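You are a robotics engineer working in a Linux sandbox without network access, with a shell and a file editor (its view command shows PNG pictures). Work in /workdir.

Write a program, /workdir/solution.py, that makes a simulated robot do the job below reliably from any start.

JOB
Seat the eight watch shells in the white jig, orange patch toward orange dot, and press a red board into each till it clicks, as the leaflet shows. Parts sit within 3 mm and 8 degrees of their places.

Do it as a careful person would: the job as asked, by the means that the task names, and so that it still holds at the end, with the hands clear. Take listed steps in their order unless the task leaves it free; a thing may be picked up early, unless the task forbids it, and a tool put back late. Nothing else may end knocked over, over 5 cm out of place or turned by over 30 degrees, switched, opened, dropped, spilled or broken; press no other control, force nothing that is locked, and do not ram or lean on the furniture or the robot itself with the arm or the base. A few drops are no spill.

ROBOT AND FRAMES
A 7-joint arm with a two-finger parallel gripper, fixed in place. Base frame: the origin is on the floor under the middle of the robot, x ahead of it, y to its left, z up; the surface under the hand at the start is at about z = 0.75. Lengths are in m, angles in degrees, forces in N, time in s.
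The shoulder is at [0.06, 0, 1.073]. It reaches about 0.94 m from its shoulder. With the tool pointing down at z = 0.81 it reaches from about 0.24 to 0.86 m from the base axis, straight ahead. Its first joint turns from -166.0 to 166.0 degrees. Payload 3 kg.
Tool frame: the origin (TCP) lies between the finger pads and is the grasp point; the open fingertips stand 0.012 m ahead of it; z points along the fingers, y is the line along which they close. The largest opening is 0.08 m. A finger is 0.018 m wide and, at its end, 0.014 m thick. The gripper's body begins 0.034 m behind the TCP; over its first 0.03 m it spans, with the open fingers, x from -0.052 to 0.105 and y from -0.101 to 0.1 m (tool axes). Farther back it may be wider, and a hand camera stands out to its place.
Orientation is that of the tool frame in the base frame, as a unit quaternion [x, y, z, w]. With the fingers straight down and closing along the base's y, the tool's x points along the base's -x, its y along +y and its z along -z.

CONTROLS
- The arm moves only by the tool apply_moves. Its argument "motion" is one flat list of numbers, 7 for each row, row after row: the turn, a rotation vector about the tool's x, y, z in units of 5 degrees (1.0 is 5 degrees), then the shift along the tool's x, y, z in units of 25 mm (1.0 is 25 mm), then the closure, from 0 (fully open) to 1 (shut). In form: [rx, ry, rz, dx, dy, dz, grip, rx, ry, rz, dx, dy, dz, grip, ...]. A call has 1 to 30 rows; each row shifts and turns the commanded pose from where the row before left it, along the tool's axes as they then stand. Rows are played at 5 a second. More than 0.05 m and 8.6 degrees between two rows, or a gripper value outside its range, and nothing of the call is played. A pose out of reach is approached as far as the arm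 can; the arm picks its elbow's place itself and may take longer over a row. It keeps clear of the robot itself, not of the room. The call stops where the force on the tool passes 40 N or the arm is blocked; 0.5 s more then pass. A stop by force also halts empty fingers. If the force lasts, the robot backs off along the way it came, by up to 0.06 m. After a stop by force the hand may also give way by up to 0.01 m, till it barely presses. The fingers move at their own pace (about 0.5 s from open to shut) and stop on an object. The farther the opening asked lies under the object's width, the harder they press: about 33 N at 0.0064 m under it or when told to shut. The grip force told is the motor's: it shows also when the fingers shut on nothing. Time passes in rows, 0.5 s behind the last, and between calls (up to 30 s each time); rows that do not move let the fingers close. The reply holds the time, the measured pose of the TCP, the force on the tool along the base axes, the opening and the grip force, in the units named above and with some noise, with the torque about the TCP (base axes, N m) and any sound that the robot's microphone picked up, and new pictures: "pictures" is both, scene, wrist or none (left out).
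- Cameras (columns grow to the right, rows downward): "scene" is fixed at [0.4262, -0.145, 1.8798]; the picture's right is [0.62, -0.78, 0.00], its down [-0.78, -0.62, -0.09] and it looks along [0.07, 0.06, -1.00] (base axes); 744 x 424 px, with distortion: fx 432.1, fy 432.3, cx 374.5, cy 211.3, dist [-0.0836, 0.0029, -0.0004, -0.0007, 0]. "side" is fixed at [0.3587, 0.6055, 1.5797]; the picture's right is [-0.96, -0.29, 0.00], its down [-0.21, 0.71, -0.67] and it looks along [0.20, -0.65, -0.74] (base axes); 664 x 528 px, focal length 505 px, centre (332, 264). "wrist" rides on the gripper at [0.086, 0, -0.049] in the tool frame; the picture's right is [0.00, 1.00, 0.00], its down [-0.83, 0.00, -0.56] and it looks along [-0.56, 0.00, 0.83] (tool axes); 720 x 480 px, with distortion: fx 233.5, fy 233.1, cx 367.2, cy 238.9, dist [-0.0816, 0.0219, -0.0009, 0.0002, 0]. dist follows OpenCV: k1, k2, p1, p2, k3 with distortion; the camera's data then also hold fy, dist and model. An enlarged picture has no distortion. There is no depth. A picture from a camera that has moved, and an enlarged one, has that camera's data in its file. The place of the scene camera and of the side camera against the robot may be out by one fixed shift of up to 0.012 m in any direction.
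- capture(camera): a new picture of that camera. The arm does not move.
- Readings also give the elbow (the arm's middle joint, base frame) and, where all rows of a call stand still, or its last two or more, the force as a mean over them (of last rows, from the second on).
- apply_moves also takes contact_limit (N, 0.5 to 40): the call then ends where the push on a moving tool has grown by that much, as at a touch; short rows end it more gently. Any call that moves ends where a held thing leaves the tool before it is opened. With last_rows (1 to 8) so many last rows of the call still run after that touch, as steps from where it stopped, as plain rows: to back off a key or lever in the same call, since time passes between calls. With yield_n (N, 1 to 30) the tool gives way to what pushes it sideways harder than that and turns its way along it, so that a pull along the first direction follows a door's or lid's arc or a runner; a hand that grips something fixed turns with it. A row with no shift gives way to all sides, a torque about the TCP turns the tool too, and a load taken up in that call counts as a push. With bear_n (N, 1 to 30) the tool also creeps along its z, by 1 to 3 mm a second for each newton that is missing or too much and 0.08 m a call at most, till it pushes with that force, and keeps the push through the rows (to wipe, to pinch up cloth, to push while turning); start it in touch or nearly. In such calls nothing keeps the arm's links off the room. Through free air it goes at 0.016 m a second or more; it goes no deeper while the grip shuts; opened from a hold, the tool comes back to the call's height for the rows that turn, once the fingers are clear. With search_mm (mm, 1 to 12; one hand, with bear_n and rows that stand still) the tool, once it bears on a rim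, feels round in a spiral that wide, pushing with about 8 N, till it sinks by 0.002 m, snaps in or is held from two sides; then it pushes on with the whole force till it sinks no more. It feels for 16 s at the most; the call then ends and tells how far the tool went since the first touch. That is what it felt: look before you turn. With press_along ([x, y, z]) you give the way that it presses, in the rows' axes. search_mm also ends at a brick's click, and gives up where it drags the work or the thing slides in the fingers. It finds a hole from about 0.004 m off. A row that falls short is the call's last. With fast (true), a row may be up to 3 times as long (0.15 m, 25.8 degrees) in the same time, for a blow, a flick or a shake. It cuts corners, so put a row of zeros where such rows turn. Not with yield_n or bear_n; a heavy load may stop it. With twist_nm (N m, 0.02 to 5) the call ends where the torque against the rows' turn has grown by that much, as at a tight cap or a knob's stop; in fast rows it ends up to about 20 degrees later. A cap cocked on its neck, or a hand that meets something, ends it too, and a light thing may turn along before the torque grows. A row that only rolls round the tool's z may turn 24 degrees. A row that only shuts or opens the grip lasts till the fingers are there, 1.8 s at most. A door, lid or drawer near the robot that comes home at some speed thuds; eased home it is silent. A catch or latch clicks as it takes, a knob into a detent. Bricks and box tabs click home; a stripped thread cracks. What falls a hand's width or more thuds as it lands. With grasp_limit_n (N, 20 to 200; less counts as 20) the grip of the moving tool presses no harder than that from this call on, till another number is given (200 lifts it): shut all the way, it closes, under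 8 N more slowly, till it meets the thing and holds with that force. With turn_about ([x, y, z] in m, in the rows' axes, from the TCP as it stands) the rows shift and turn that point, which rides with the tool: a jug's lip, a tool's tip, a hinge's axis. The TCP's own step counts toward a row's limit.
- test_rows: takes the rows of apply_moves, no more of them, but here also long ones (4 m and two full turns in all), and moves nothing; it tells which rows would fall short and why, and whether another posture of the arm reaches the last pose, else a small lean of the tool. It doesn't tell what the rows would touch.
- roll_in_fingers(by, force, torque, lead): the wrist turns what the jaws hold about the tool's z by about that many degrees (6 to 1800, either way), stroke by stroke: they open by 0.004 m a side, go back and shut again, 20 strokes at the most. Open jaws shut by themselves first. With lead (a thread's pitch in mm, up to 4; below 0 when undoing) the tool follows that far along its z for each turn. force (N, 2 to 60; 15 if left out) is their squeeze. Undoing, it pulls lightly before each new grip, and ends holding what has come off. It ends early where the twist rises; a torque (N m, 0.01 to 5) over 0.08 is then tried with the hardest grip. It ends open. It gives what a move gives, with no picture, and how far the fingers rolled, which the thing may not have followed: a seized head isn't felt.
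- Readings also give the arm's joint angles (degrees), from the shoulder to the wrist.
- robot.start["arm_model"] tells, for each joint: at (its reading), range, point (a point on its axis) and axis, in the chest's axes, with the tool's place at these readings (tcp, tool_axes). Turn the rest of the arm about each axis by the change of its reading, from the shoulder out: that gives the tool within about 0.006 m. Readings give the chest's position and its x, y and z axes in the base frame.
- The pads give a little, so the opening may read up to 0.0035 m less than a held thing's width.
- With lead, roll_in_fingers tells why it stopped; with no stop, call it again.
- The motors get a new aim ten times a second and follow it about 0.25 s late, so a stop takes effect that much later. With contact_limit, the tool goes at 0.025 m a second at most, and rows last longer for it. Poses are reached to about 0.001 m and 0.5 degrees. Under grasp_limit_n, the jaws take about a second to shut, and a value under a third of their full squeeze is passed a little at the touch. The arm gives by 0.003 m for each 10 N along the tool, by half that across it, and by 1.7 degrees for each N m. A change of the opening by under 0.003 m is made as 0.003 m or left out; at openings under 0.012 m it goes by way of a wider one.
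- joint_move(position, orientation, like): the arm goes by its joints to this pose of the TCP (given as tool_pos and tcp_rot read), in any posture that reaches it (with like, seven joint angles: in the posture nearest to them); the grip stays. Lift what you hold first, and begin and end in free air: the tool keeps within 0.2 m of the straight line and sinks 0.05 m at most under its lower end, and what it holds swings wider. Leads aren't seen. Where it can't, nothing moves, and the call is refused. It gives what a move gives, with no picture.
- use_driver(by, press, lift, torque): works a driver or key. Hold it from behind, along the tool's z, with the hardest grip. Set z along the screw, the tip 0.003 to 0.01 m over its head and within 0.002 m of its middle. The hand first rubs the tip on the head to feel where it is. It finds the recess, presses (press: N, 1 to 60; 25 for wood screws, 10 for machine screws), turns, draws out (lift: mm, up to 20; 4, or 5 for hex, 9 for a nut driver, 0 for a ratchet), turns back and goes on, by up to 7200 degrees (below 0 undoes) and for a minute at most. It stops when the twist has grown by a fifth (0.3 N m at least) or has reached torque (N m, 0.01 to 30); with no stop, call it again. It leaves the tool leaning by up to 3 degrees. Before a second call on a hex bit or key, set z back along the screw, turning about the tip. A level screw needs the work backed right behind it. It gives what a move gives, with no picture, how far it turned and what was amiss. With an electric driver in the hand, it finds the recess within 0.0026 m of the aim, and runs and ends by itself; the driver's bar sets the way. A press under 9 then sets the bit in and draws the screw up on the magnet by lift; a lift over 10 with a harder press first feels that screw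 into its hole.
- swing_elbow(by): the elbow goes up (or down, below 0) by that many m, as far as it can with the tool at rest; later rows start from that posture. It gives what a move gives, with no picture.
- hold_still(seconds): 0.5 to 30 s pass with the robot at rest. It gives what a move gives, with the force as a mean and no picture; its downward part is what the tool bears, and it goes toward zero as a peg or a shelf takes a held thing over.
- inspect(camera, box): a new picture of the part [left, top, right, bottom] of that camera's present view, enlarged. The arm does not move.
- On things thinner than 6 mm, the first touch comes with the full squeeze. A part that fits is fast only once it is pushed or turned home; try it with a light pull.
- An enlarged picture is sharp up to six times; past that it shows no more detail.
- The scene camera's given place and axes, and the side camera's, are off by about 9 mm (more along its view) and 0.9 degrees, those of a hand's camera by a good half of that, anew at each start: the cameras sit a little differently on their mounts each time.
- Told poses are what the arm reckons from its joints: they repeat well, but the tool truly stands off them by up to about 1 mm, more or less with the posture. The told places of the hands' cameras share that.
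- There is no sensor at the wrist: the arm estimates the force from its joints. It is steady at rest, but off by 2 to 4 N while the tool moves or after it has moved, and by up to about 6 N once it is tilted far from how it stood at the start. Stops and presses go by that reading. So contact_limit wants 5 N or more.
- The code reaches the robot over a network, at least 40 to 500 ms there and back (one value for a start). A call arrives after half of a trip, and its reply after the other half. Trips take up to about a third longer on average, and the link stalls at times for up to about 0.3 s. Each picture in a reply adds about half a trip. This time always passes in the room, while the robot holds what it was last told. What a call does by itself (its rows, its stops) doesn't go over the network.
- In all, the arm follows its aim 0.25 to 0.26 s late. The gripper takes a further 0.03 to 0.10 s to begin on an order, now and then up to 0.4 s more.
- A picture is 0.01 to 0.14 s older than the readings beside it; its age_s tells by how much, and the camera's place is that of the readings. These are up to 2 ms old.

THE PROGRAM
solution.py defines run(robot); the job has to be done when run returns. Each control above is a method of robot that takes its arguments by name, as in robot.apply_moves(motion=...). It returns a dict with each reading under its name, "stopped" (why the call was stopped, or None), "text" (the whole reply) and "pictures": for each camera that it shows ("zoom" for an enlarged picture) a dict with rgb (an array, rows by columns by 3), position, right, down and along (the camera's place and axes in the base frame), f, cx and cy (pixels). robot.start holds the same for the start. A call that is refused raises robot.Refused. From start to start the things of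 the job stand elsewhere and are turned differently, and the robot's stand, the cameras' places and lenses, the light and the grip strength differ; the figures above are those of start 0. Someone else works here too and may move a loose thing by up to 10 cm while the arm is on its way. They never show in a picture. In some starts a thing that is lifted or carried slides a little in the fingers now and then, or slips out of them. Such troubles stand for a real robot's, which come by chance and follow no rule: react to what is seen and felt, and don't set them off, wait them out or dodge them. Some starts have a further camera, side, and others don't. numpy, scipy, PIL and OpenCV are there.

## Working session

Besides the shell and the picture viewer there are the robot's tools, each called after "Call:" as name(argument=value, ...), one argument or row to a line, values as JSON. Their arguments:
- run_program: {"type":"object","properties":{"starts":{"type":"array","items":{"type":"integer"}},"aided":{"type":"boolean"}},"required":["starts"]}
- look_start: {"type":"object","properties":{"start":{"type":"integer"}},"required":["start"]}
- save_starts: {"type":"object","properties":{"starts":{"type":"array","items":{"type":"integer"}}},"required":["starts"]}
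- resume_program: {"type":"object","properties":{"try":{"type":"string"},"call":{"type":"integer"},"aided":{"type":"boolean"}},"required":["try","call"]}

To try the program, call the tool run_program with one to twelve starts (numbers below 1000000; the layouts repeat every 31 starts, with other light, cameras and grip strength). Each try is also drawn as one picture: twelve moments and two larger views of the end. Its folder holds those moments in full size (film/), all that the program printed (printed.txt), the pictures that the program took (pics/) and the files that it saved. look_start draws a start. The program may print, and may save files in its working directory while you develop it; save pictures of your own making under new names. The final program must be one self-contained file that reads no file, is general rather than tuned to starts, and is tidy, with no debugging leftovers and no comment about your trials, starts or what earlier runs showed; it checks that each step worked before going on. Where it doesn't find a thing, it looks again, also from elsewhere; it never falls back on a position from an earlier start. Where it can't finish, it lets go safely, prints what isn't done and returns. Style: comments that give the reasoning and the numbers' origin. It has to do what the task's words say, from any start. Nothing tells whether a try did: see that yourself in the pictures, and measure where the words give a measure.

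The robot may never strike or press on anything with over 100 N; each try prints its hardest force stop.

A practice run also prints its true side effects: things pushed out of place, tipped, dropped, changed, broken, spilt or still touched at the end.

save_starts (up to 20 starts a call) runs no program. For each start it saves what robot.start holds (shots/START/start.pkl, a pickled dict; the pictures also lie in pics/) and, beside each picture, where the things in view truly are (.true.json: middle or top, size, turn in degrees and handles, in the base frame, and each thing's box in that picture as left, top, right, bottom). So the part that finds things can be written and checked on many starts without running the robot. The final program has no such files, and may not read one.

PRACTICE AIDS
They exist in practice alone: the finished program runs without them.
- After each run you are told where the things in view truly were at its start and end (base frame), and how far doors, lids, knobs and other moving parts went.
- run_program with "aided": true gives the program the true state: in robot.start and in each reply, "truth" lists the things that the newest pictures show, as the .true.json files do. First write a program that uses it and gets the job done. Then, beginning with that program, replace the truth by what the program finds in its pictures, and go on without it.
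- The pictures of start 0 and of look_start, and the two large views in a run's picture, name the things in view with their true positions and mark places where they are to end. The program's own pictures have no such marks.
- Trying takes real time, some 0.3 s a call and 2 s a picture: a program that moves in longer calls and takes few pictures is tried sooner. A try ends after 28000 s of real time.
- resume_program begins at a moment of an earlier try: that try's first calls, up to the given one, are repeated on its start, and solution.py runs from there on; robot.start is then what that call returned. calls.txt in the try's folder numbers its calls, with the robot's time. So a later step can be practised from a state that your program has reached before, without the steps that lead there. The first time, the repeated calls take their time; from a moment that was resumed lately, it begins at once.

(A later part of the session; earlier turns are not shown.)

Call:
run_program(
  starts=[0,1,2,3,8,12,13,14,15,33,39,36],
)

```text
start 0: the program crashed; ended at 0 s after 0 calls; force stops 0; side effects: none; picture: runs/025_start0/film.png
truly, at the start (base frame, m): bare watch shell middle [0.496, 0.304, 0.759], turned -56.0 degrees; bare watch shell middle [0.529, 0.237, 0.759], turned -63.0 degrees; bare watch shell middle [0.546, 0.329, 0.759], turned 106.0 degrees; bare watch shell middle [0.579, 0.263, 0.759], turned -66.0 degrees; bare watch shell middle [0.596, 0.354, 0.759], turned -74.0 degrees; bare watch shell middle [0.629, 0.288, 0.759], turned 120.0 degrees; bare watch shell middle [0.646, 0.379, 0.759], turned -65.0 degrees; bare watch shell middle [0.679, 0.313, 0.759], turned -54.0 degrees; red watch board middle [0.505, -0.211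, 0.765], turned -50.0 degrees; red watch board middle [0.659, -0.528, 0.761], turned 76.0 degrees; red watch board middle [0.708, -0.456, 0.766], turned -17.0 degrees; red watch board middle [0.58, -0.423, 0.771], turned 114.0 degrees; red watch board middle [0.639, -0.185, 0.775], turned 157.0 degrees; red watch board middle [0.552, -0.523, 0.761], turned 18.0 degrees; red watch board middle [0.739, -0.09, 0.761], turned 39.0 degrees; red watch board middle [0.746, -0.268, 0.763], turned 145.0 degrees
truly, at the end (base frame, m): bare watch shell middle [0.496, 0.304, 0.759], turned -56.0 degrees; bare watch shell middle [0.529, 0.237, 0.759], turned -63.0 degrees; bare watch shell middle [0.546, 0.329, 0.759], turned 106.0 degrees; bare watch shell middle [0.579, 0.263, 0.759], turned -66.0 degrees; bare watch shell middle [0.596, 0.354, 0.759], turned -74.0 degrees; bare watch shell middle [0.629, 0.288, 0.759], turned 120.0 degrees; bare watch shell middle [0.646, 0.379, 0.759], turned -65.0 degrees; bare watch shell middle [0.679, 0.313, 0.759], turned -54.0 degrees; red watch board middle [0.505, -0.211, 0.765], turned -50.0 degrees; red watch board middle [0.659, -0.528, 0.761], turned 76.0 degrees; red watch board middle [0.708, -0.456, 0.766], turned -17.0 degrees; red watch board middle [0.58, -0.423, 0.771], turned 114.0 degrees; red watch board middle [0.639, -0.185, 0.775], turned 157.0 degrees; red watch board middle [0.552, -0.523, 0.761], turned 18.0 degrees; red watch board middle [0.739, -0.09, 0.761], turned 39.0 degrees; red watch board middle [0.746, -0.268, 0.763], turned 145.0 degrees
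Traceback (most recent call last):
  File "solution.py", line 1528, in run
    _run(_R(robot)); print('real', round(_time.time() - t), 'cpu', round(_time.process_time() - c), 'troubles', len(_TR))
    ~~~~^^^^^^^^^^^
  File "solution.py", line 1454, in run
    left = Job(robot).work()
  File "solution.py", line 1432, in work
    step = next(((kind, nest) for kind, nest in steps
  File "solution.py", line 1434, in <genexpr>
    and not self.stuck_near((self.jig @ NESTS[nest])[:3, 3], 0.05)
                             ~~~~~~~~~^~~~~~~~~~~~~
ValueError: matmul: Input operand 0 does not have enough dimensions (has 0, gufunc core with signature (n?,k),(k,m?)->(n?,m?) requires 1)

start 1: the program crashed; ended at 0 s after 0 calls; force stops 0; side effects: none; picture: runs/025_start1/film.png
truly, at the start (base frame, m): bare watch shell middle [0.542, 0.483, 0.759], turned -106.0 degrees; bare watch shell middle [0.512, 0.415, 0.759], turned -113.0 degrees; bare watch shell middle [0.593, 0.46, 0.759], turned 56.0 degrees; bare watch shell middle [0.563, 0.392, 0.759], turned -116.0 degrees; bare watch shell middle [0.644, 0.438, 0.759], turned -125.0 degrees; bare watch shell middle [0.614, 0.37, 0.759], turned 70.0 degrees; bare watch shell middle [0.695, 0.415, 0.759], turned -115.0 degrees; bare watch shell middle [0.666, 0.347, 0.759], turned -104.0 degrees; red watch board middle [0.472, -0.222, 0.761], turned 15.0 degrees; red watch board middle [0.84, -0.28, 0.761], turned 73.0 degrees; red watch board middle [0.484, -0.009, 0.761], turned -16.0 degrees; red watch board middle [0.636, -0.15, 0.762], turned 78.0 degrees; red watch board middle [0.75, -0.065, 0.761], turned 47.0 degrees; red watch board middle [0.506, -0.103, 0.766], turned -162.0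 degrees; red watch board middle [0.743, -0.387, 0.762], turned -15.0 degrees; red watch board middle [0.529, -0.344, 0.77], turned -132.0 degrees
truly, at the end (base frame, m): bare watch shell middle [0.542, 0.483, 0.759], turned -106.0 degrees; bare watch shell middle [0.512, 0.415, 0.759], turned -113.0 degrees; bare watch shell middle [0.593, 0.46, 0.759], turned 56.0 degrees; bare watch shell middle [0.563, 0.392, 0.759], turned -116.0 degrees; bare watch shell middle [0.644, 0.438, 0.759], turned -125.0 degrees; bare watch shell middle [0.614, 0.37, 0.759], turned 70.0 degrees; bare watch shell middle [0.695, 0.415, 0.759], turned -115.0 degrees; bare watch shell middle [0.666, 0.347, 0.759], turned -104.0 degrees; red watch board middle [0.472, -0.222, 0.761], turned 15.0 degrees; red watch board middle [0.84, -0.28, 0.761], turned 73.0 degrees; red watch board middle [0.484, -0.009, 0.761], turned -16.0 degrees; red watch board middle [0.636, -0.15, 0.762], turned 78.0 degrees; red watch board middle [0.75, -0.065, 0.761], turned 47.0 degrees; red watch board middle [0.506, -0.103, 0.766], turned -162.0 degrees; red watch board middle [0.743, -0.387, 0.762], turned -15.0 degrees; red watch board middle [0.529, -0.344, 0.77], turned -132.0 degrees
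Traceback (most recent call last):
  File "solution.py", line 1528, in run
    _run(_R(robot)); print('real', round(_time.time() - t), 'cpu', round(_time.process_time() - c), 'troubles', len(_TR))
    ~~~~^^^^^^^^^^^
  File "solution.py", line 1454, in run
    left = Job(robot).work()
  File "solution.py", line 1432, in work
    step = next(((kind, nest) for kind, nest in steps
  File "solution.py", line 1434, in <genexpr>
    and not self.stuck_near((self.jig @ NESTS[nest])[:3, 3], 0.05)
                             ~~~~~~~~~^~~~~~~~~~~~~
ValueError: matmul: Input operand 0 does not have enough dimensions (has 0, gufunc core with signature (n?,k),(k,m?)->(n?,m?) requires 1)

start 2: the program crashed; ended at 0 s after 0 calls; force stops 0; side effects: none; picture: runs/025_start2/film.png
truly, at the start (base frame, m): bare watch shell middle [0.492, 0.37, 0.759], turned -68.0 degrees; bare watch shell middle [0.511, 0.299, 0.759], turned -75.0 degrees; bare watch shell middle [0.546, 0.384, 0.759], turned 94.0 degrees; bare watch shell middle [0.566, 0.313, 0.759], turned -77.0 degrees; bare watch shell middle [0.601, 0.399, 0.759], turned -86.0 degrees; bare watch shell middle [0.62, 0.328, 0.759], turned 109.0 degrees; bare watch shell middle [0.655, 0.413, 0.759], turned -77.0 degrees; bare watch shell middle [0.674, 0.342, 0.759], turned -65.0 degrees; red watch board middle [0.807, -0.421, 0.761], turned 76.0 degrees; red watch board middle [0.529, -0.073, 0.761], turned -155.0 degrees; red watch board middle [0.643, -0.136, 0.762], turned -37.0 degrees; red watch board middle [0.728, -0.165, 0.763], turned -32.0 degrees; red watch board middle [0.558, 0.033, 0.767], turned 30.0 degrees; red watch board middle [0.52, -0.235, 0.761], turned 53.0 degrees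; red watch board middle [0.697, -0.328, 0.765], turned -21.0 degrees; red watch board middle [0.676, -0.008, 0.773], turned 157.0 degrees
truly, at the end (base frame, m): bare watch shell middle [0.492, 0.37, 0.759], turned -68.0 degrees; bare watch shell middle [0.511, 0.299, 0.759], turned -75.0 degrees; bare watch shell middle [0.546, 0.384, 0.759], turned 94.0 degrees; bare watch shell middle [0.566, 0.313, 0.759], turned -77.0 degrees; bare watch shell middle [0.601, 0.399, 0.759], turned -86.0 degrees; bare watch shell middle [0.62, 0.328, 0.759], turned 109.0 degrees; bare watch shell middle [0.655, 0.413, 0.759], turned -77.0 degrees; bare watch shell middle [0.674, 0.342, 0.759], turned -65.0 degrees; red watch board middle [0.807, -0.421, 0.761], turned 76.0 degrees; red watch board middle [0.529, -0.073, 0.761], turned -155.0 degrees; red watch board middle [0.643, -0.136, 0.762], turned -37.0 degrees; red watch board middle [0.728, -0.165, 0.763], turned -32.0 degrees; red watch board middle [0.558, 0.033, 0.767], turned 30.0 degrees; red watch board middle [0.52, -0.235, 0.761], turned 53.0 degrees; red watch board middle [0.697, -0.328, 0.765], turned -21.0 degrees; red watch board middle [0.676, -0.008, 0.773], turned 157.0 degrees
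Traceback (most recent call last):
  File "solution.py", line 1528, in run
    _run(_R(robot)); print('real', round(_time.time() - t), 'cpu', round(_time.process_time() - c), 'troubles', len(_TR))
    ~~~~^^^^^^^^^^^
  File "solution.py", line 1454, in run
    left = Job(robot).work()
  File "solution.py", line 1432, in work
    step = next(((kind, nest) for kind, nest in steps
  File "solution.py", line 1434, in <genexpr>
    and not self.stuck_near((self.jig @ NESTS[nest])[:3, 3], 0.05)
                             ~~~~~~~~~^~~~~~~~~~~~~
ValueError: matmul: Input operand 0 does not have enough dimensions (has 0, gufunc core with signature (n?,k),(k,m?)->(n?,m?) requires 1)

start 3: the program crashed; ended at 0 s after 0 calls; force stops 0; side effects: none; picture: runs/025_start3/film.png
truly, at the start (base frame, m): bare watch shell middle [0.206, 0.678, 0.759], turned -28.0 degrees; bare watch shell middle [0.266, 0.635, 0.759], turned -35.0 degrees; bare watch shell middle [0.238, 0.724, 0.759], turned 133.0 degrees; bare watch shell middle [0.298, 0.68, 0.759], turned -38.0 degrees; bare watch shell middle [0.271, 0.769, 0.759], turned -47.0 degrees; bare watch shell middle [0.331, 0.726, 0.759], turned 148.0 degrees; bare watch shell middle [0.304, 0.814, 0.759], turned -37.0 degrees; bare watch shell middle [0.364, 0.771, 0.759], turned -26.0 degrees; red watch board middle [0.604, 0.549, 0.761], turned 104.0 degrees; red watch board middle [0.714, 0.053, 0.762], turned -97.0 degrees; red watch board middle [0.91, 0.215, 0.773], turned -101.0 degrees; red watch board middle [0.626, 0.473, 0.774], turned 145.0 degrees; red watch board middle [0.593, 0.276, 0.761], turned -166.0 degrees; red watch board middle [0.665, 0.115, 0.762], turned 127.0 degrees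; red watch board middle [0.629, 0.361, 0.773], turned -179.0 degrees; red watch board middle [0.794, 0.298, 0.765], turned 13.0 degrees
truly, at the end (base frame, m): bare watch shell middle [0.206, 0.678, 0.759], turned -28.0 degrees; bare watch shell middle [0.266, 0.635, 0.759], turned -35.0 degrees; bare watch shell middle [0.238, 0.724, 0.759], turned 133.0 degrees; bare watch shell middle [0.298, 0.68, 0.759], turned -38.0 degrees; bare watch shell middle [0.271, 0.769, 0.759], turned -47.0 degrees; bare watch shell middle [0.331, 0.726, 0.759], turned 148.0 degrees; bare watch shell middle [0.304, 0.814, 0.759], turned -37.0 degrees; bare watch shell middle [0.364, 0.771, 0.759], turned -26.0 degrees; red watch board middle [0.604, 0.549, 0.761], turned 104.0 degrees; red watch board middle [0.714, 0.053, 0.762], turned -97.0 degrees; red watch board middle [0.91, 0.215, 0.773], turned -101.0 degrees; red watch board middle [0.626, 0.473, 0.774], turned 145.0 degrees; red watch board middle [0.593, 0.276, 0.761], turned -166.0 degrees; red watch board middle [0.665, 0.115, 0.762], turned 127.0 degrees; red watch board middle [0.629, 0.361, 0.773], turned -179.0 degrees; red watch board middle [0.794, 0.298, 0.765], turned 13.0 degrees
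Traceback (most recent call last):
  File "solution.py", line 1528, in run
    _run(_R(robot)); print('real', round(_time.time() - t), 'cpu', round(_time.process_time() - c), 'troubles', len(_TR))
    ~~~~^^^^^^^^^^^
  File "solution.py", line 1454, in run
    left = Job(robot).work()
  File "solution.py", line 1432, in work
    step = next(((kind, nest) for kind, nest in steps
  File "solution.py", line 1434, in <genexpr>
    and not self.stuck_near((self.jig @ NESTS[nest])[:3, 3], 0.05)
                             ~~~~~~~~~^~~~~~~~~~~~~
ValueError: matmul: Input operand 0 does not have enough dimensions (has 0, gufunc core with signature (n?,k),(k,m?)->(n?,m?) requires 1)

start 8: the program crashed; ended at 0 s after 0 calls; force stops 0; side effects: none; picture: runs/025_start8/film.png
truly, at the start (base frame, m): bare watch shell middle [0.55, 0.358, 0.759], turned -81.0 degrees; bare watch shell middle [0.553, 0.284, 0.759], turned -88.0 degrees; bare watch shell middle [0.606, 0.36, 0.759], turned 81.0 degrees; bare watch shell middle [0.609, 0.286, 0.759], turned -90.0 degrees; bare watch shell middle [0.662, 0.362, 0.759], turned -99.0 degrees; bare watch shell middle [0.665, 0.288, 0.759], turned 96.0 degrees; bare watch shell middle [0.718, 0.364, 0.759], turned -89.0 degrees; bare watch shell middle [0.721, 0.29, 0.759], turned -78.0 degrees; red watch board middle [0.693, -0.094, 0.772], turned 7.0 degrees; red watch board middle [0.727, -0.163, 0.761], turned -106.0 degrees; red watch board middle [0.636, -0.02, 0.774], turned -4.0 degrees; red watch board middle [0.639, -0.25, 0.773], turned 154.0 degrees; red watch board middle [0.698, -0.406, 0.762], turned 105.0 degrees; red watch board middle [0.893, -0.271, 0.761], turned 153.0 degrees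; red watch board middle [0.543, -0.135, 0.761], turned 38.0 degrees; red watch board middle [0.781, -0.035, 0.761], turned -91.0 degrees
truly, at the end (base frame, m): bare watch shell middle [0.55, 0.358, 0.759], turned -81.0 degrees; bare watch shell middle [0.553, 0.284, 0.759], turned -88.0 degrees; bare watch shell middle [0.606, 0.36, 0.759], turned 81.0 degrees; bare watch shell middle [0.609, 0.286, 0.759], turned -90.0 degrees; bare watch shell middle [0.662, 0.362, 0.759], turned -99.0 degrees; bare watch shell middle [0.665, 0.288, 0.759], turned 96.0 degrees; bare watch shell middle [0.718, 0.364, 0.759], turned -89.0 degrees; bare watch shell middle [0.721, 0.29, 0.759], turned -78.0 degrees; red watch board middle [0.693, -0.094, 0.772], turned 7.0 degrees; red watch board middle [0.727, -0.163, 0.761], turned -106.0 degrees; red watch board middle [0.636, -0.02, 0.774], turned -4.0 degrees; red watch board middle [0.639, -0.25, 0.773], turned 154.0 degrees; red watch board middle [0.698, -0.406, 0.762], turned 105.0 degrees; red watch board middle [0.893, -0.271, 0.761], turned 153.0 degrees; red watch board middle [0.543, -0.135, 0.761], turned 38.0 degrees; red watch board middle [0.781, -0.035, 0.761], turned -91.0 degrees
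Traceback (most recent call last):
  File "solution.py", line 1528, in run
    _run(_R(robot)); print('real', round(_time.time() - t), 'cpu', round(_time.process_time() - c), 'troubles', len(_TR))
    ~~~~^^^^^^^^^^^
  File "solution.py", line 1454, in run
    left = Job(robot).work()
  File "solution.py", line 1432, in work
    step = next(((kind, nest) for kind, nest in steps
  File "solution.py", line 1434, in <genexpr>
    and not self.stuck_near((self.jig @ NESTS[nest])[:3, 3], 0.05)
                             ~~~~~~~~~^~~~~~~~~~~~~
ValueError: matmul: Input operand 0 does not have enough dimensions (has 0, gufunc core with signature (n?,k),(k,m?)->(n?,m?) requires 1)

start 12: the program crashed; ended at 0 s after 0 calls; force stops 0; side effects: none; picture: runs/025_start12/film.png
truly, at the start (base frame, m): bare watch shell middle [0.454, 0.31, 0.759], turned -86.0 degrees; bare watch shell middle [0.449, 0.236, 0.759], turned -93.0 degrees; bare watch shell middle [0.51, 0.306, 0.759], turned 76.0 degrees; bare watch shell middle [0.505, 0.232, 0.759], turned -96.0 degrees; bare watch shell middle [0.566, 0.303, 0.759], turned -104.0 degrees; bare watch shell middle [0.561, 0.229, 0.759], turned 90.0 degrees; bare watch shell middle [0.622, 0.299, 0.759], turned -95.0 degrees; bare watch shell middle [0.617, 0.226, 0.759], turned -84.0 degrees; red watch board middle [0.482, -0.362, 0.761], turned -91.0 degrees; red watch board middle [0.586, -0.11, 0.773], turned -169.0 degrees; red watch board middle [0.45, -0.058, 0.761], turned -41.0 degrees; red watch board middle [0.739, -0.496, 0.761], turned 3.0 degrees; red watch board middle [0.639, -0.499, 0.762], turned -23.0 degrees; red watch board middle [0.854, -0.324, 0.761], turned -171.0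 degrees; red watch board middle [0.828, -0.389, 0.761], turned 75.0 degrees; red watch board middle [0.696, -0.337, 0.773], turned 123.0 degrees
truly, at the end (base frame, m): bare watch shell middle [0.454, 0.31, 0.759], turned -86.0 degrees; bare watch shell middle [0.449, 0.236, 0.759], turned -93.0 degrees; bare watch shell middle [0.51, 0.306, 0.759], turned 76.0 degrees; bare watch shell middle [0.505, 0.232, 0.759], turned -96.0 degrees; bare watch shell middle [0.566, 0.303, 0.759], turned -104.0 degrees; bare watch shell middle [0.561, 0.229, 0.759], turned 90.0 degrees; bare watch shell middle [0.622, 0.299, 0.759], turned -95.0 degrees; bare watch shell middle [0.617, 0.226, 0.759], turned -84.0 degrees; red watch board middle [0.482, -0.362, 0.761], turned -91.0 degrees; red watch board middle [0.586, -0.11, 0.773], turned -169.0 degrees; red watch board middle [0.45, -0.058, 0.761], turned -41.0 degrees; red watch board middle [0.739, -0.496, 0.761], turned 3.0 degrees; red watch board middle [0.639, -0.499, 0.762], turned -23.0 degrees; red watch board middle [0.854, -0.324, 0.761], turned -171.0 degrees; red watch board middle [0.828, -0.389, 0.761], turned 75.0 degrees; red watch board middle [0.696, -0.337, 0.773], turned 123.0 degrees
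Traceback (most recent call last):
  File "solution.py", line 1528, in run
    _run(_R(robot)); print('real', round(_time.time() - t), 'cpu', round(_time.process_time() - c), 'troubles', len(_TR))
    ~~~~^^^^^^^^^^^
  File "solution.py", line 1454, in run
    left = Job(robot).work()
  File "solution.py", line 1432, in work
    step = next(((kind, nest) for kind, nest in steps
  File "solution.py", line 1434, in <genexpr>
    and not self.stuck_near((self.jig @ NESTS[nest])[:3, 3], 0.05)
                             ~~~~~~~~~^~~~~~~~~~~~~
ValueError: matmul: Input operand 0 does not have enough dimensions (has 0, gufunc core with signature (n?,k),(k,m?)->(n?,m?) requires 1)

start 13: the program crashed; ended at 0 s after 0 calls; force stops 0; side effects: none; picture: runs/025_start13/film.png
truly, at the start (base frame, m): bare watch shell middle [0.577, 0.545, 0.759], turned -78.0 degrees; bare watch shell middle [0.582, 0.471, 0.759], turned -85.0 degrees; bare watch shell middle [0.632, 0.549, 0.759], turned 84.0 degrees; bare watch shell middle [0.638, 0.475, 0.759], turned -88.0 degrees; bare watch shell middle [0.688, 0.554, 0.759], turned -96.0 degrees; bare watch shell middle [0.694, 0.48, 0.759], turned 98.0 degrees; bare watch shell middle [0.744, 0.558, 0.759], turned -87.0 degrees; bare watch shell middle [0.75, 0.484, 0.759], turned -76.0 degrees; red watch board middle [0.521, -0.039, 0.761], turned -145.0 degrees; red watch board middle [0.667, -0.334, 0.762], turned 78.0 degrees; red watch board middle [0.493, -0.183, 0.765], turned -110.0 degrees; red watch board middle [0.772, 0.099, 0.761], turned -89.0 degrees; red watch board middle [0.713, -0.236, 0.767], turned 134.0 degrees; red watch board middle [0.628, -0.012, 0.766], turned 111.0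 degrees; red watch board middle [0.876, -0.182, 0.761], turned -56.0 degrees; red watch board middle [0.505, -0.263, 0.765], turned 74.0 degrees
truly, at the end (base frame, m): bare watch shell middle [0.577, 0.545, 0.759], turned -78.0 degrees; bare watch shell middle [0.582, 0.471, 0.759], turned -85.0 degrees; bare watch shell middle [0.632, 0.549, 0.759], turned 84.0 degrees; bare watch shell middle [0.638, 0.475, 0.759], turned -88.0 degrees; bare watch shell middle [0.688, 0.554, 0.759], turned -96.0 degrees; bare watch shell middle [0.694, 0.48, 0.759], turned 98.0 degrees; bare watch shell middle [0.744, 0.558, 0.759], turned -87.0 degrees; bare watch shell middle [0.75, 0.484, 0.759], turned -76.0 degrees; red watch board middle [0.521, -0.039, 0.761], turned -145.0 degrees; red watch board middle [0.667, -0.334, 0.762], turned 78.0 degrees; red watch board middle [0.493, -0.183, 0.765], turned -110.0 degrees; red watch board middle [0.772, 0.099, 0.761], turned -89.0 degrees; red watch board middle [0.713, -0.236, 0.767], turned 134.0 degrees; red watch board middle [0.628, -0.012, 0.766], turned 111.0 degrees; red watch board middle [0.876, -0.182, 0.761], turned -56.0 degrees; red watch board middle [0.505, -0.263, 0.765], turned 74.0 degrees
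Traceback (most recent call last):
  File "solution.py", line 1528, in run
    _run(_R(robot)); print('real', round(_time.time() - t), 'cpu', round(_time.process_time() - c), 'troubles', len(_TR))
    ~~~~^^^^^^^^^^^
  File "solution.py", line 1454, in run
    left = Job(robot).work()
  File "solution.py", line 1432, in work
    step = next(((kind, nest) for kind, nest in steps
  File "solution.py", line 1434, in <genexpr>
    and not self.stuck_near((self.jig @ NESTS[nest])[:3, 3], 0.05)
                             ~~~~~~~~~^~~~~~~~~~~~~
ValueError: matmul: Input operand 0 does not have enough dimensions (has 0, gufunc core with signature (n?,k),(k,m?)->(n?,m?) requires 1)

start 14: the program crashed; ended at 0 s after 0 calls; force stops 0; side effects: none; picture: runs/025_start14/film.png
truly, at the start (base frame, m): bare watch shell middle [0.467, 0.243, 0.759], turned -57.0 degrees; bare watch shell middle [0.499, 0.176, 0.759], turned -64.0 degrees; bare watch shell middle [0.518, 0.267, 0.759], turned 105.0 degrees; bare watch shell middle [0.55, 0.2, 0.759], turned -67.0 degrees; bare watch shell middle [0.568, 0.291, 0.759], turned -75.0 degrees; bare watch shell middle [0.6, 0.224, 0.759], turned 119.0 degrees; bare watch shell middle [0.619, 0.315, 0.759], turned -66.0 degrees; bare watch shell middle [0.651, 0.249, 0.759], turned -55.0 degrees; red watch board middle [0.53, -0.515, 0.761], turned 0.0 degrees; red watch board middle [0.547, -0.09, 0.774], turned 95.0 degrees; red watch board middle [0.505, -0.192, 0.761], turned 62.0 degrees; red watch board middle [0.671, -0.353, 0.769], turned -138.0 degrees; red watch board middle [0.703, -0.084, 0.766], turned 106.0 degrees; red watch board middle [0.536, -0.443, 0.77], turned 151.0 degrees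; red watch board middle [0.446, -0.393, 0.761], turned -6.0 degrees; red watch board middle [0.669, -0.432, 0.77], turned 88.0 degrees
truly, at the end (base frame, m): bare watch shell middle [0.467, 0.243, 0.759], turned -57.0 degrees; bare watch shell middle [0.499, 0.176, 0.759], turned -64.0 degrees; bare watch shell middle [0.518, 0.267, 0.759], turned 105.0 degrees; bare watch shell middle [0.55, 0.2, 0.759], turned -67.0 degrees; bare watch shell middle [0.568, 0.291, 0.759], turned -75.0 degrees; bare watch shell middle [0.6, 0.224, 0.759], turned 119.0 degrees; bare watch shell middle [0.619, 0.315, 0.759], turned -66.0 degrees; bare watch shell middle [0.651, 0.249, 0.759], turned -55.0 degrees; red watch board middle [0.53, -0.515, 0.761], turned 0.0 degrees; red watch board middle [0.547, -0.09, 0.774], turned 95.0 degrees; red watch board middle [0.505, -0.192, 0.761], turned 62.0 degrees; red watch board middle [0.671, -0.353, 0.769], turned -138.0 degrees; red watch board middle [0.703, -0.084, 0.766], turned 106.0 degrees; red watch board middle [0.536, -0.443, 0.77], turned 151.0 degrees; red watch board middle [0.446, -0.393, 0.761], turned -6.0 degrees; red watch board middle [0.669, -0.432, 0.77], turned 88.0 degrees
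Traceback (most recent call last):
  File "solution.py", line 1528, in run
    _run(_R(robot)); print('real', round(_time.time() - t), 'cpu', round(_time.process_time() - c), 'troubles', len(_TR))
    ~~~~^^^^^^^^^^^
  File "solution.py", line 1454, in run
    left = Job(robot).work()
  File "solution.py", line 1432, in work
    step = next(((kind, nest) for kind, nest in steps
  File "solution.py", line 1434, in <genexpr>
    and not self.stuck_near((self.jig @ NESTS[nest])[:3, 3], 0.05)
                             ~~~~~~~~~^~~~~~~~~~~~~
ValueError: matmul: Input operand 0 does not have enough dimensions (has 0, gufunc core with signature (n?,k),(k,m?)->(n?,m?) requires 1)

start 15: the program crashed; ended at 0 s after 0 calls; force stops 0; side effects: none; picture: runs/025_start15/film.png
truly, at the start (base frame, m): bare watch shell middle [0.516, 0.505, 0.759], turned -87.0 degrees; bare watch shell middle [0.511, 0.431, 0.759], turned -94.0 degrees; bare watch shell middle [0.572, 0.501, 0.759], turned 75.0 degrees; bare watch shell middle [0.566, 0.427, 0.759], turned -96.0 degrees; bare watch shell middle [0.627, 0.497, 0.759], turned -105.0 degrees; bare watch shell middle [0.622, 0.423, 0.759], turned 90.0 degrees; bare watch shell middle [0.683, 0.493, 0.759], turned -96.0 degrees; bare watch shell middle [0.678, 0.419, 0.759], turned -84.0 degrees; red watch board middle [0.549, -0.347, 0.761], turned 22.0 degrees; red watch board middle [0.784, -0.364, 0.761], turned 133.0 degrees; red watch board middle [0.495, 0.053, 0.761], turned -25.0 degrees; red watch board middle [0.466, -0.112, 0.761], turned -100.0 degrees; red watch board middle [0.478, -0.249, 0.761], turned 78.0 degrees; red watch board middle [0.835, -0.163, 0.761], turned -1.0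 degrees; red watch board middle [0.649, -0.092, 0.761], turned 99.0 degrees; red watch board middle [0.667, -0.316, 0.765], turned 40.0 degrees
truly, at the end (base frame, m): bare watch shell middle [0.516, 0.505, 0.759], turned -87.0 degrees; bare watch shell middle [0.511, 0.431, 0.759], turned -94.0 degrees; bare watch shell middle [0.572, 0.501, 0.759], turned 75.0 degrees; bare watch shell middle [0.566, 0.427, 0.759], turned -96.0 degrees; bare watch shell middle [0.627, 0.497, 0.759], turned -105.0 degrees; bare watch shell middle [0.622, 0.423, 0.759], turned 90.0 degrees; bare watch shell middle [0.683, 0.493, 0.759], turned -96.0 degrees; bare watch shell middle [0.678, 0.419, 0.759], turned -84.0 degrees; red watch board middle [0.549, -0.347, 0.761], turned 22.0 degrees; red watch board middle [0.784, -0.364, 0.761], turned 133.0 degrees; red watch board middle [0.495, 0.053, 0.761], turned -25.0 degrees; red watch board middle [0.466, -0.112, 0.761], turned -100.0 degrees; red watch board middle [0.478, -0.249, 0.761], turned 78.0 degrees; red watch board middle [0.835, -0.163, 0.761], turned -1.0 degrees; red watch board middle [0.649, -0.092, 0.761], turned 99.0 degrees; red watch board middle [0.667, -0.316, 0.765], turned 40.0 degrees
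Traceback (most recent call last):
  File "solution.py", line 1528, in run
    _run(_R(robot)); print('real', round(_time.time() - t), 'cpu', round(_time.process_time() - c), 'troubles', len(_TR))
    ~~~~^^^^^^^^^^^
  File "solution.py", line 1454, in run
    left = Job(robot).work()
  File "solution.py", line 1432, in work
    step = next(((kind, nest) for kind, nest in steps
  File "solution.py", line 1434, in <genexpr>
    and not self.stuck_near((self.jig @ NESTS[nest])[:3, 3], 0.05)
                             ~~~~~~~~~^~~~~~~~~~~~~
ValueError: matmul: Input operand 0 does not have enough dimensions (has 0, gufunc core with signature (n?,k),(k,m?)->(n?,m?) requires 1)

start 33: the program crashed; ended at 0 s after 0 calls; force stops 0; side effects: none; picture: runs/025_start33/film.png
truly, at the start (base frame, m): bare watch shell middle [0.492, 0.37, 0.759], turned -68.0 degrees; bare watch shell middle [0.511, 0.299, 0.759], turned -75.0 degrees; bare watch shell middle [0.546, 0.384, 0.759], turned 94.0 degrees; bare watch shell middle [0.566, 0.313, 0.759], turned -77.0 degrees; bare watch shell middle [0.601, 0.399, 0.759], turned -86.0 degrees; bare watch shell middle [0.62, 0.328, 0.759], turned 109.0 degrees; bare watch shell middle [0.655, 0.413, 0.759], turned -77.0 degrees; bare watch shell middle [0.674, 0.342, 0.759], turned -65.0 degrees; red watch board middle [0.807, -0.421, 0.761], turned 76.0 degrees; red watch board middle [0.529, -0.073, 0.761], turned -155.0 degrees; red watch board middle [0.643, -0.136, 0.762], turned -37.0 degrees; red watch board middle [0.728, -0.165, 0.763], turned -32.0 degrees; red watch board middle [0.558, 0.033, 0.767], turned 30.0 degrees; red watch board middle [0.52, -0.235, 0.761], turned 53.0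 degrees; red watch board middle [0.697, -0.328, 0.765], turned -21.0 degrees; red watch board middle [0.676, -0.008, 0.773], turned 157.0 degrees
truly, at the end (base frame, m): bare watch shell middle [0.492, 0.37, 0.759], turned -68.0 degrees; bare watch shell middle [0.511, 0.299, 0.759], turned -75.0 degrees; bare watch shell middle [0.546, 0.384, 0.759], turned 94.0 degrees; bare watch shell middle [0.566, 0.313, 0.759], turned -77.0 degrees; bare watch shell middle [0.601, 0.399, 0.759], turned -86.0 degrees; bare watch shell middle [0.62, 0.328, 0.759], turned 109.0 degrees; bare watch shell middle [0.655, 0.413, 0.759], turned -77.0 degrees; bare watch shell middle [0.674, 0.342, 0.759], turned -65.0 degrees; red watch board middle [0.807, -0.421, 0.761], turned 76.0 degrees; red watch board middle [0.529, -0.073, 0.761], turned -155.0 degrees; red watch board middle [0.643, -0.136, 0.762], turned -37.0 degrees; red watch board middle [0.728, -0.165, 0.763], turned -32.0 degrees; red watch board middle [0.558, 0.033, 0.767], turned 30.0 degrees; red watch board middle [0.52, -0.235, 0.761], turned 53.0 degrees; red watch board middle [0.697, -0.328, 0.765], turned -21.0 degrees; red watch board middle [0.676, -0.008, 0.773], turned 157.0 degrees
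Traceback (most recent call last):
  File "solution.py", line 1528, in run
    _run(_R(robot)); print('real', round(_time.time() - t), 'cpu', round(_time.process_time() - c), 'troubles', len(_TR))
    ~~~~^^^^^^^^^^^
  File "solution.py", line 1454, in run
    left = Job(robot).work()
  File "solution.py", line 1432, in work
    step = next(((kind, nest) for kind, nest in steps
  File "solution.py", line 1434, in <genexpr>
    and not self.stuck_near((self.jig @ NESTS[nest])[:3, 3], 0.05)
                             ~~~~~~~~~^~~~~~~~~~~~~
ValueError: matmul: Input operand 0 does not have enough dimensions (has 0, gufunc core with signature (n?,k),(k,m?)->(n?,m?) requires 1)

start 39: the program crashed; ended at 0 s after 0 calls; force stops 0; side effects: none; picture: runs/025_start39/film.png
truly, at the start (base frame, m): bare watch shell middle [0.55, 0.358, 0.759], turned -81.0 degrees; bare watch shell middle [0.553, 0.284, 0.759], turned -88.0 degrees; bare watch shell middle [0.606, 0.36, 0.759], turned 81.0 degrees; bare watch shell middle [0.609, 0.286, 0.759], turned -90.0 degrees; bare watch shell middle [0.662, 0.362, 0.759], turned -99.0 degrees; bare watch shell middle [0.665, 0.288, 0.759], turned 96.0 degrees; bare watch shell middle [0.718, 0.364, 0.759], turned -89.0 degrees; bare watch shell middle [0.721, 0.29, 0.759], turned -78.0 degrees; red watch board middle [0.693, -0.094, 0.772], turned 7.0 degrees; red watch board middle [0.727, -0.163, 0.761], turned -106.0 degrees; red watch board middle [0.636, -0.02, 0.774], turned -4.0 degrees; red watch board middle [0.639, -0.25, 0.773], turned 154.0 degrees; red watch board middle [0.698, -0.406, 0.762], turned 105.0 degrees; red watch board middle [0.893, -0.271, 0.761], turned 153.0 degrees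; red watch board middle [0.543, -0.135, 0.761], turned 38.0 degrees; red watch board middle [0.781, -0.035, 0.761], turned -91.0 degrees
truly, at the end (base frame, m): bare watch shell middle [0.55, 0.358, 0.759], turned -81.0 degrees; bare watch shell middle [0.553, 0.284, 0.759], turned -88.0 degrees; bare watch shell middle [0.606, 0.36, 0.759], turned 81.0 degrees; bare watch shell middle [0.609, 0.286, 0.759], turned -90.0 degrees; bare watch shell middle [0.662, 0.362, 0.759], turned -99.0 degrees; bare watch shell middle [0.665, 0.288, 0.759], turned 96.0 degrees; bare watch shell middle [0.718, 0.364, 0.759], turned -89.0 degrees; bare watch shell middle [0.721, 0.29, 0.759], turned -78.0 degrees; red watch board middle [0.693, -0.094, 0.772], turned 7.0 degrees; red watch board middle [0.727, -0.163, 0.761], turned -106.0 degrees; red watch board middle [0.636, -0.02, 0.774], turned -4.0 degrees; red watch board middle [0.639, -0.25, 0.773], turned 154.0 degrees; red watch board middle [0.698, -0.406, 0.762], turned 105.0 degrees; red watch board middle [0.893, -0.271, 0.761], turned 153.0 degrees; red watch board middle [0.543, -0.135, 0.761], turned 38.0 degrees; red watch board middle [0.781, -0.035, 0.761], turned -91.0 degrees
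Traceback (most recent call last):
  File "solution.py", line 1528, in run
    _run(_R(robot)); print('real', round(_time.time() - t), 'cpu', round(_time.process_time() - c), 'troubles', len(_TR))
    ~~~~^^^^^^^^^^^
  File "solution.py", line 1454, in run
    left = Job(robot).work()
  File "solution.py", line 1432, in work
    step = next(((kind, nest) for kind, nest in steps
  File "solution.py", line 1434, in <genexpr>
    and not self.stuck_near((self.jig @ NESTS[nest])[:3, 3], 0.05)
                             ~~~~~~~~~^~~~~~~~~~~~~
ValueError: matmul: Input operand 0 does not have enough dimensions (has 0, gufunc core with signature (n?,k),(k,m?)->(n?,m?) requires 1)

start 36: the program crashed; ended at 0 s after 0 calls; force stops 0; side effects: none; picture: runs/025_start36/film.png
truly, at the start (base frame, m): bare watch shell middle [0.643, 0.394, 0.759], turned -84.0 degrees; bare watch shell middle [0.641, 0.32, 0.759], turned -91.0 degrees; bare watch shell middle [0.699, 0.393, 0.759], turned 78.0 degrees; bare watch shell middle [0.697, 0.319, 0.759], turned -94.0 degrees; bare watch shell middle [0.755, 0.391, 0.759], turned -103.0 degrees; bare watch shell middle [0.753, 0.317, 0.759], turned 92.0 degrees; bare watch shell middle [0.811, 0.389, 0.759], turned -93.0 degrees; bare watch shell middle [0.809, 0.315, 0.759], turned -82.0 degrees; red watch board middle [0.611, -0.168, 0.767], turned -105.0 degrees; red watch board middle [0.528, -0.423, 0.762], turned -136.0 degrees; red watch board middle [0.502, 0.004, 0.761], turned 112.0 degrees; red watch board middle [0.66, -0.466, 0.763], turned -87.0 degrees; red watch board middle [0.674, -0.324, 0.767], turned 130.0 degrees; red watch board middle [0.702, -0.103, 0.765], turned 57.0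 degrees; red watch board middle [0.84, -0.438, 0.761], turned 158.0 degrees; red watch board middle [0.746, -0.235, 0.762], turned 108.0 degrees
truly, at the end (base frame, m): bare watch shell middle [0.643, 0.394, 0.759], turned -84.0 degrees; bare watch shell middle [0.641, 0.32, 0.759], turned -91.0 degrees; bare watch shell middle [0.699, 0.393, 0.759], turned 78.0 degrees; bare watch shell middle [0.697, 0.319, 0.759], turned -94.0 degrees; bare watch shell middle [0.755, 0.391, 0.759], turned -103.0 degrees; bare watch shell middle [0.753, 0.317, 0.759], turned 92.0 degrees; bare watch shell middle [0.811, 0.389, 0.759], turned -93.0 degrees; bare watch shell middle [0.809, 0.315, 0.759], turned -82.0 degrees; red watch board middle [0.611, -0.168, 0.767], turned -105.0 degrees; red watch board middle [0.528, -0.423, 0.762], turned -136.0 degrees; red watch board middle [0.502, 0.004, 0.761], turned 112.0 degrees; red watch board middle [0.66, -0.466, 0.763], turned -87.0 degrees; red watch board middle [0.674, -0.324, 0.767], turned 130.0 degrees; red watch board middle [0.702, -0.103, 0.765], turned 57.0 degrees; red watch board middle [0.84, -0.438, 0.761], turned 158.0 degrees; red watch board middle [0.746, -0.235, 0.762], turned 108.0 degrees
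Traceback (most recent call last):
  File "solution.py", line 1528, in run
    _run(_R(robot)); print('real', round(_time.time() - t), 'cpu', round(_time.process_time() - c), 'troubles', len(_TR))
    ~~~~^^^^^^^^^^^
  File "solution.py", line 1454, in run
    left = Job(robot).work()
  File "solution.py", line 1432, in work
    step = next(((kind, nest) for kind, nest in steps
  File "solution.py", line 1434, in <genexpr>
    and not self.stuck_near((self.jig @ NESTS[nest])[:3, 3], 0.05)
                             ~~~~~~~~~^~~~~~~~~~~~~
ValueError: matmul: Input operand 0 does not have enough dimensions (has 0, gufunc core with signature (n?,k),(k,m?)->(n?,m?) requires 1)
```

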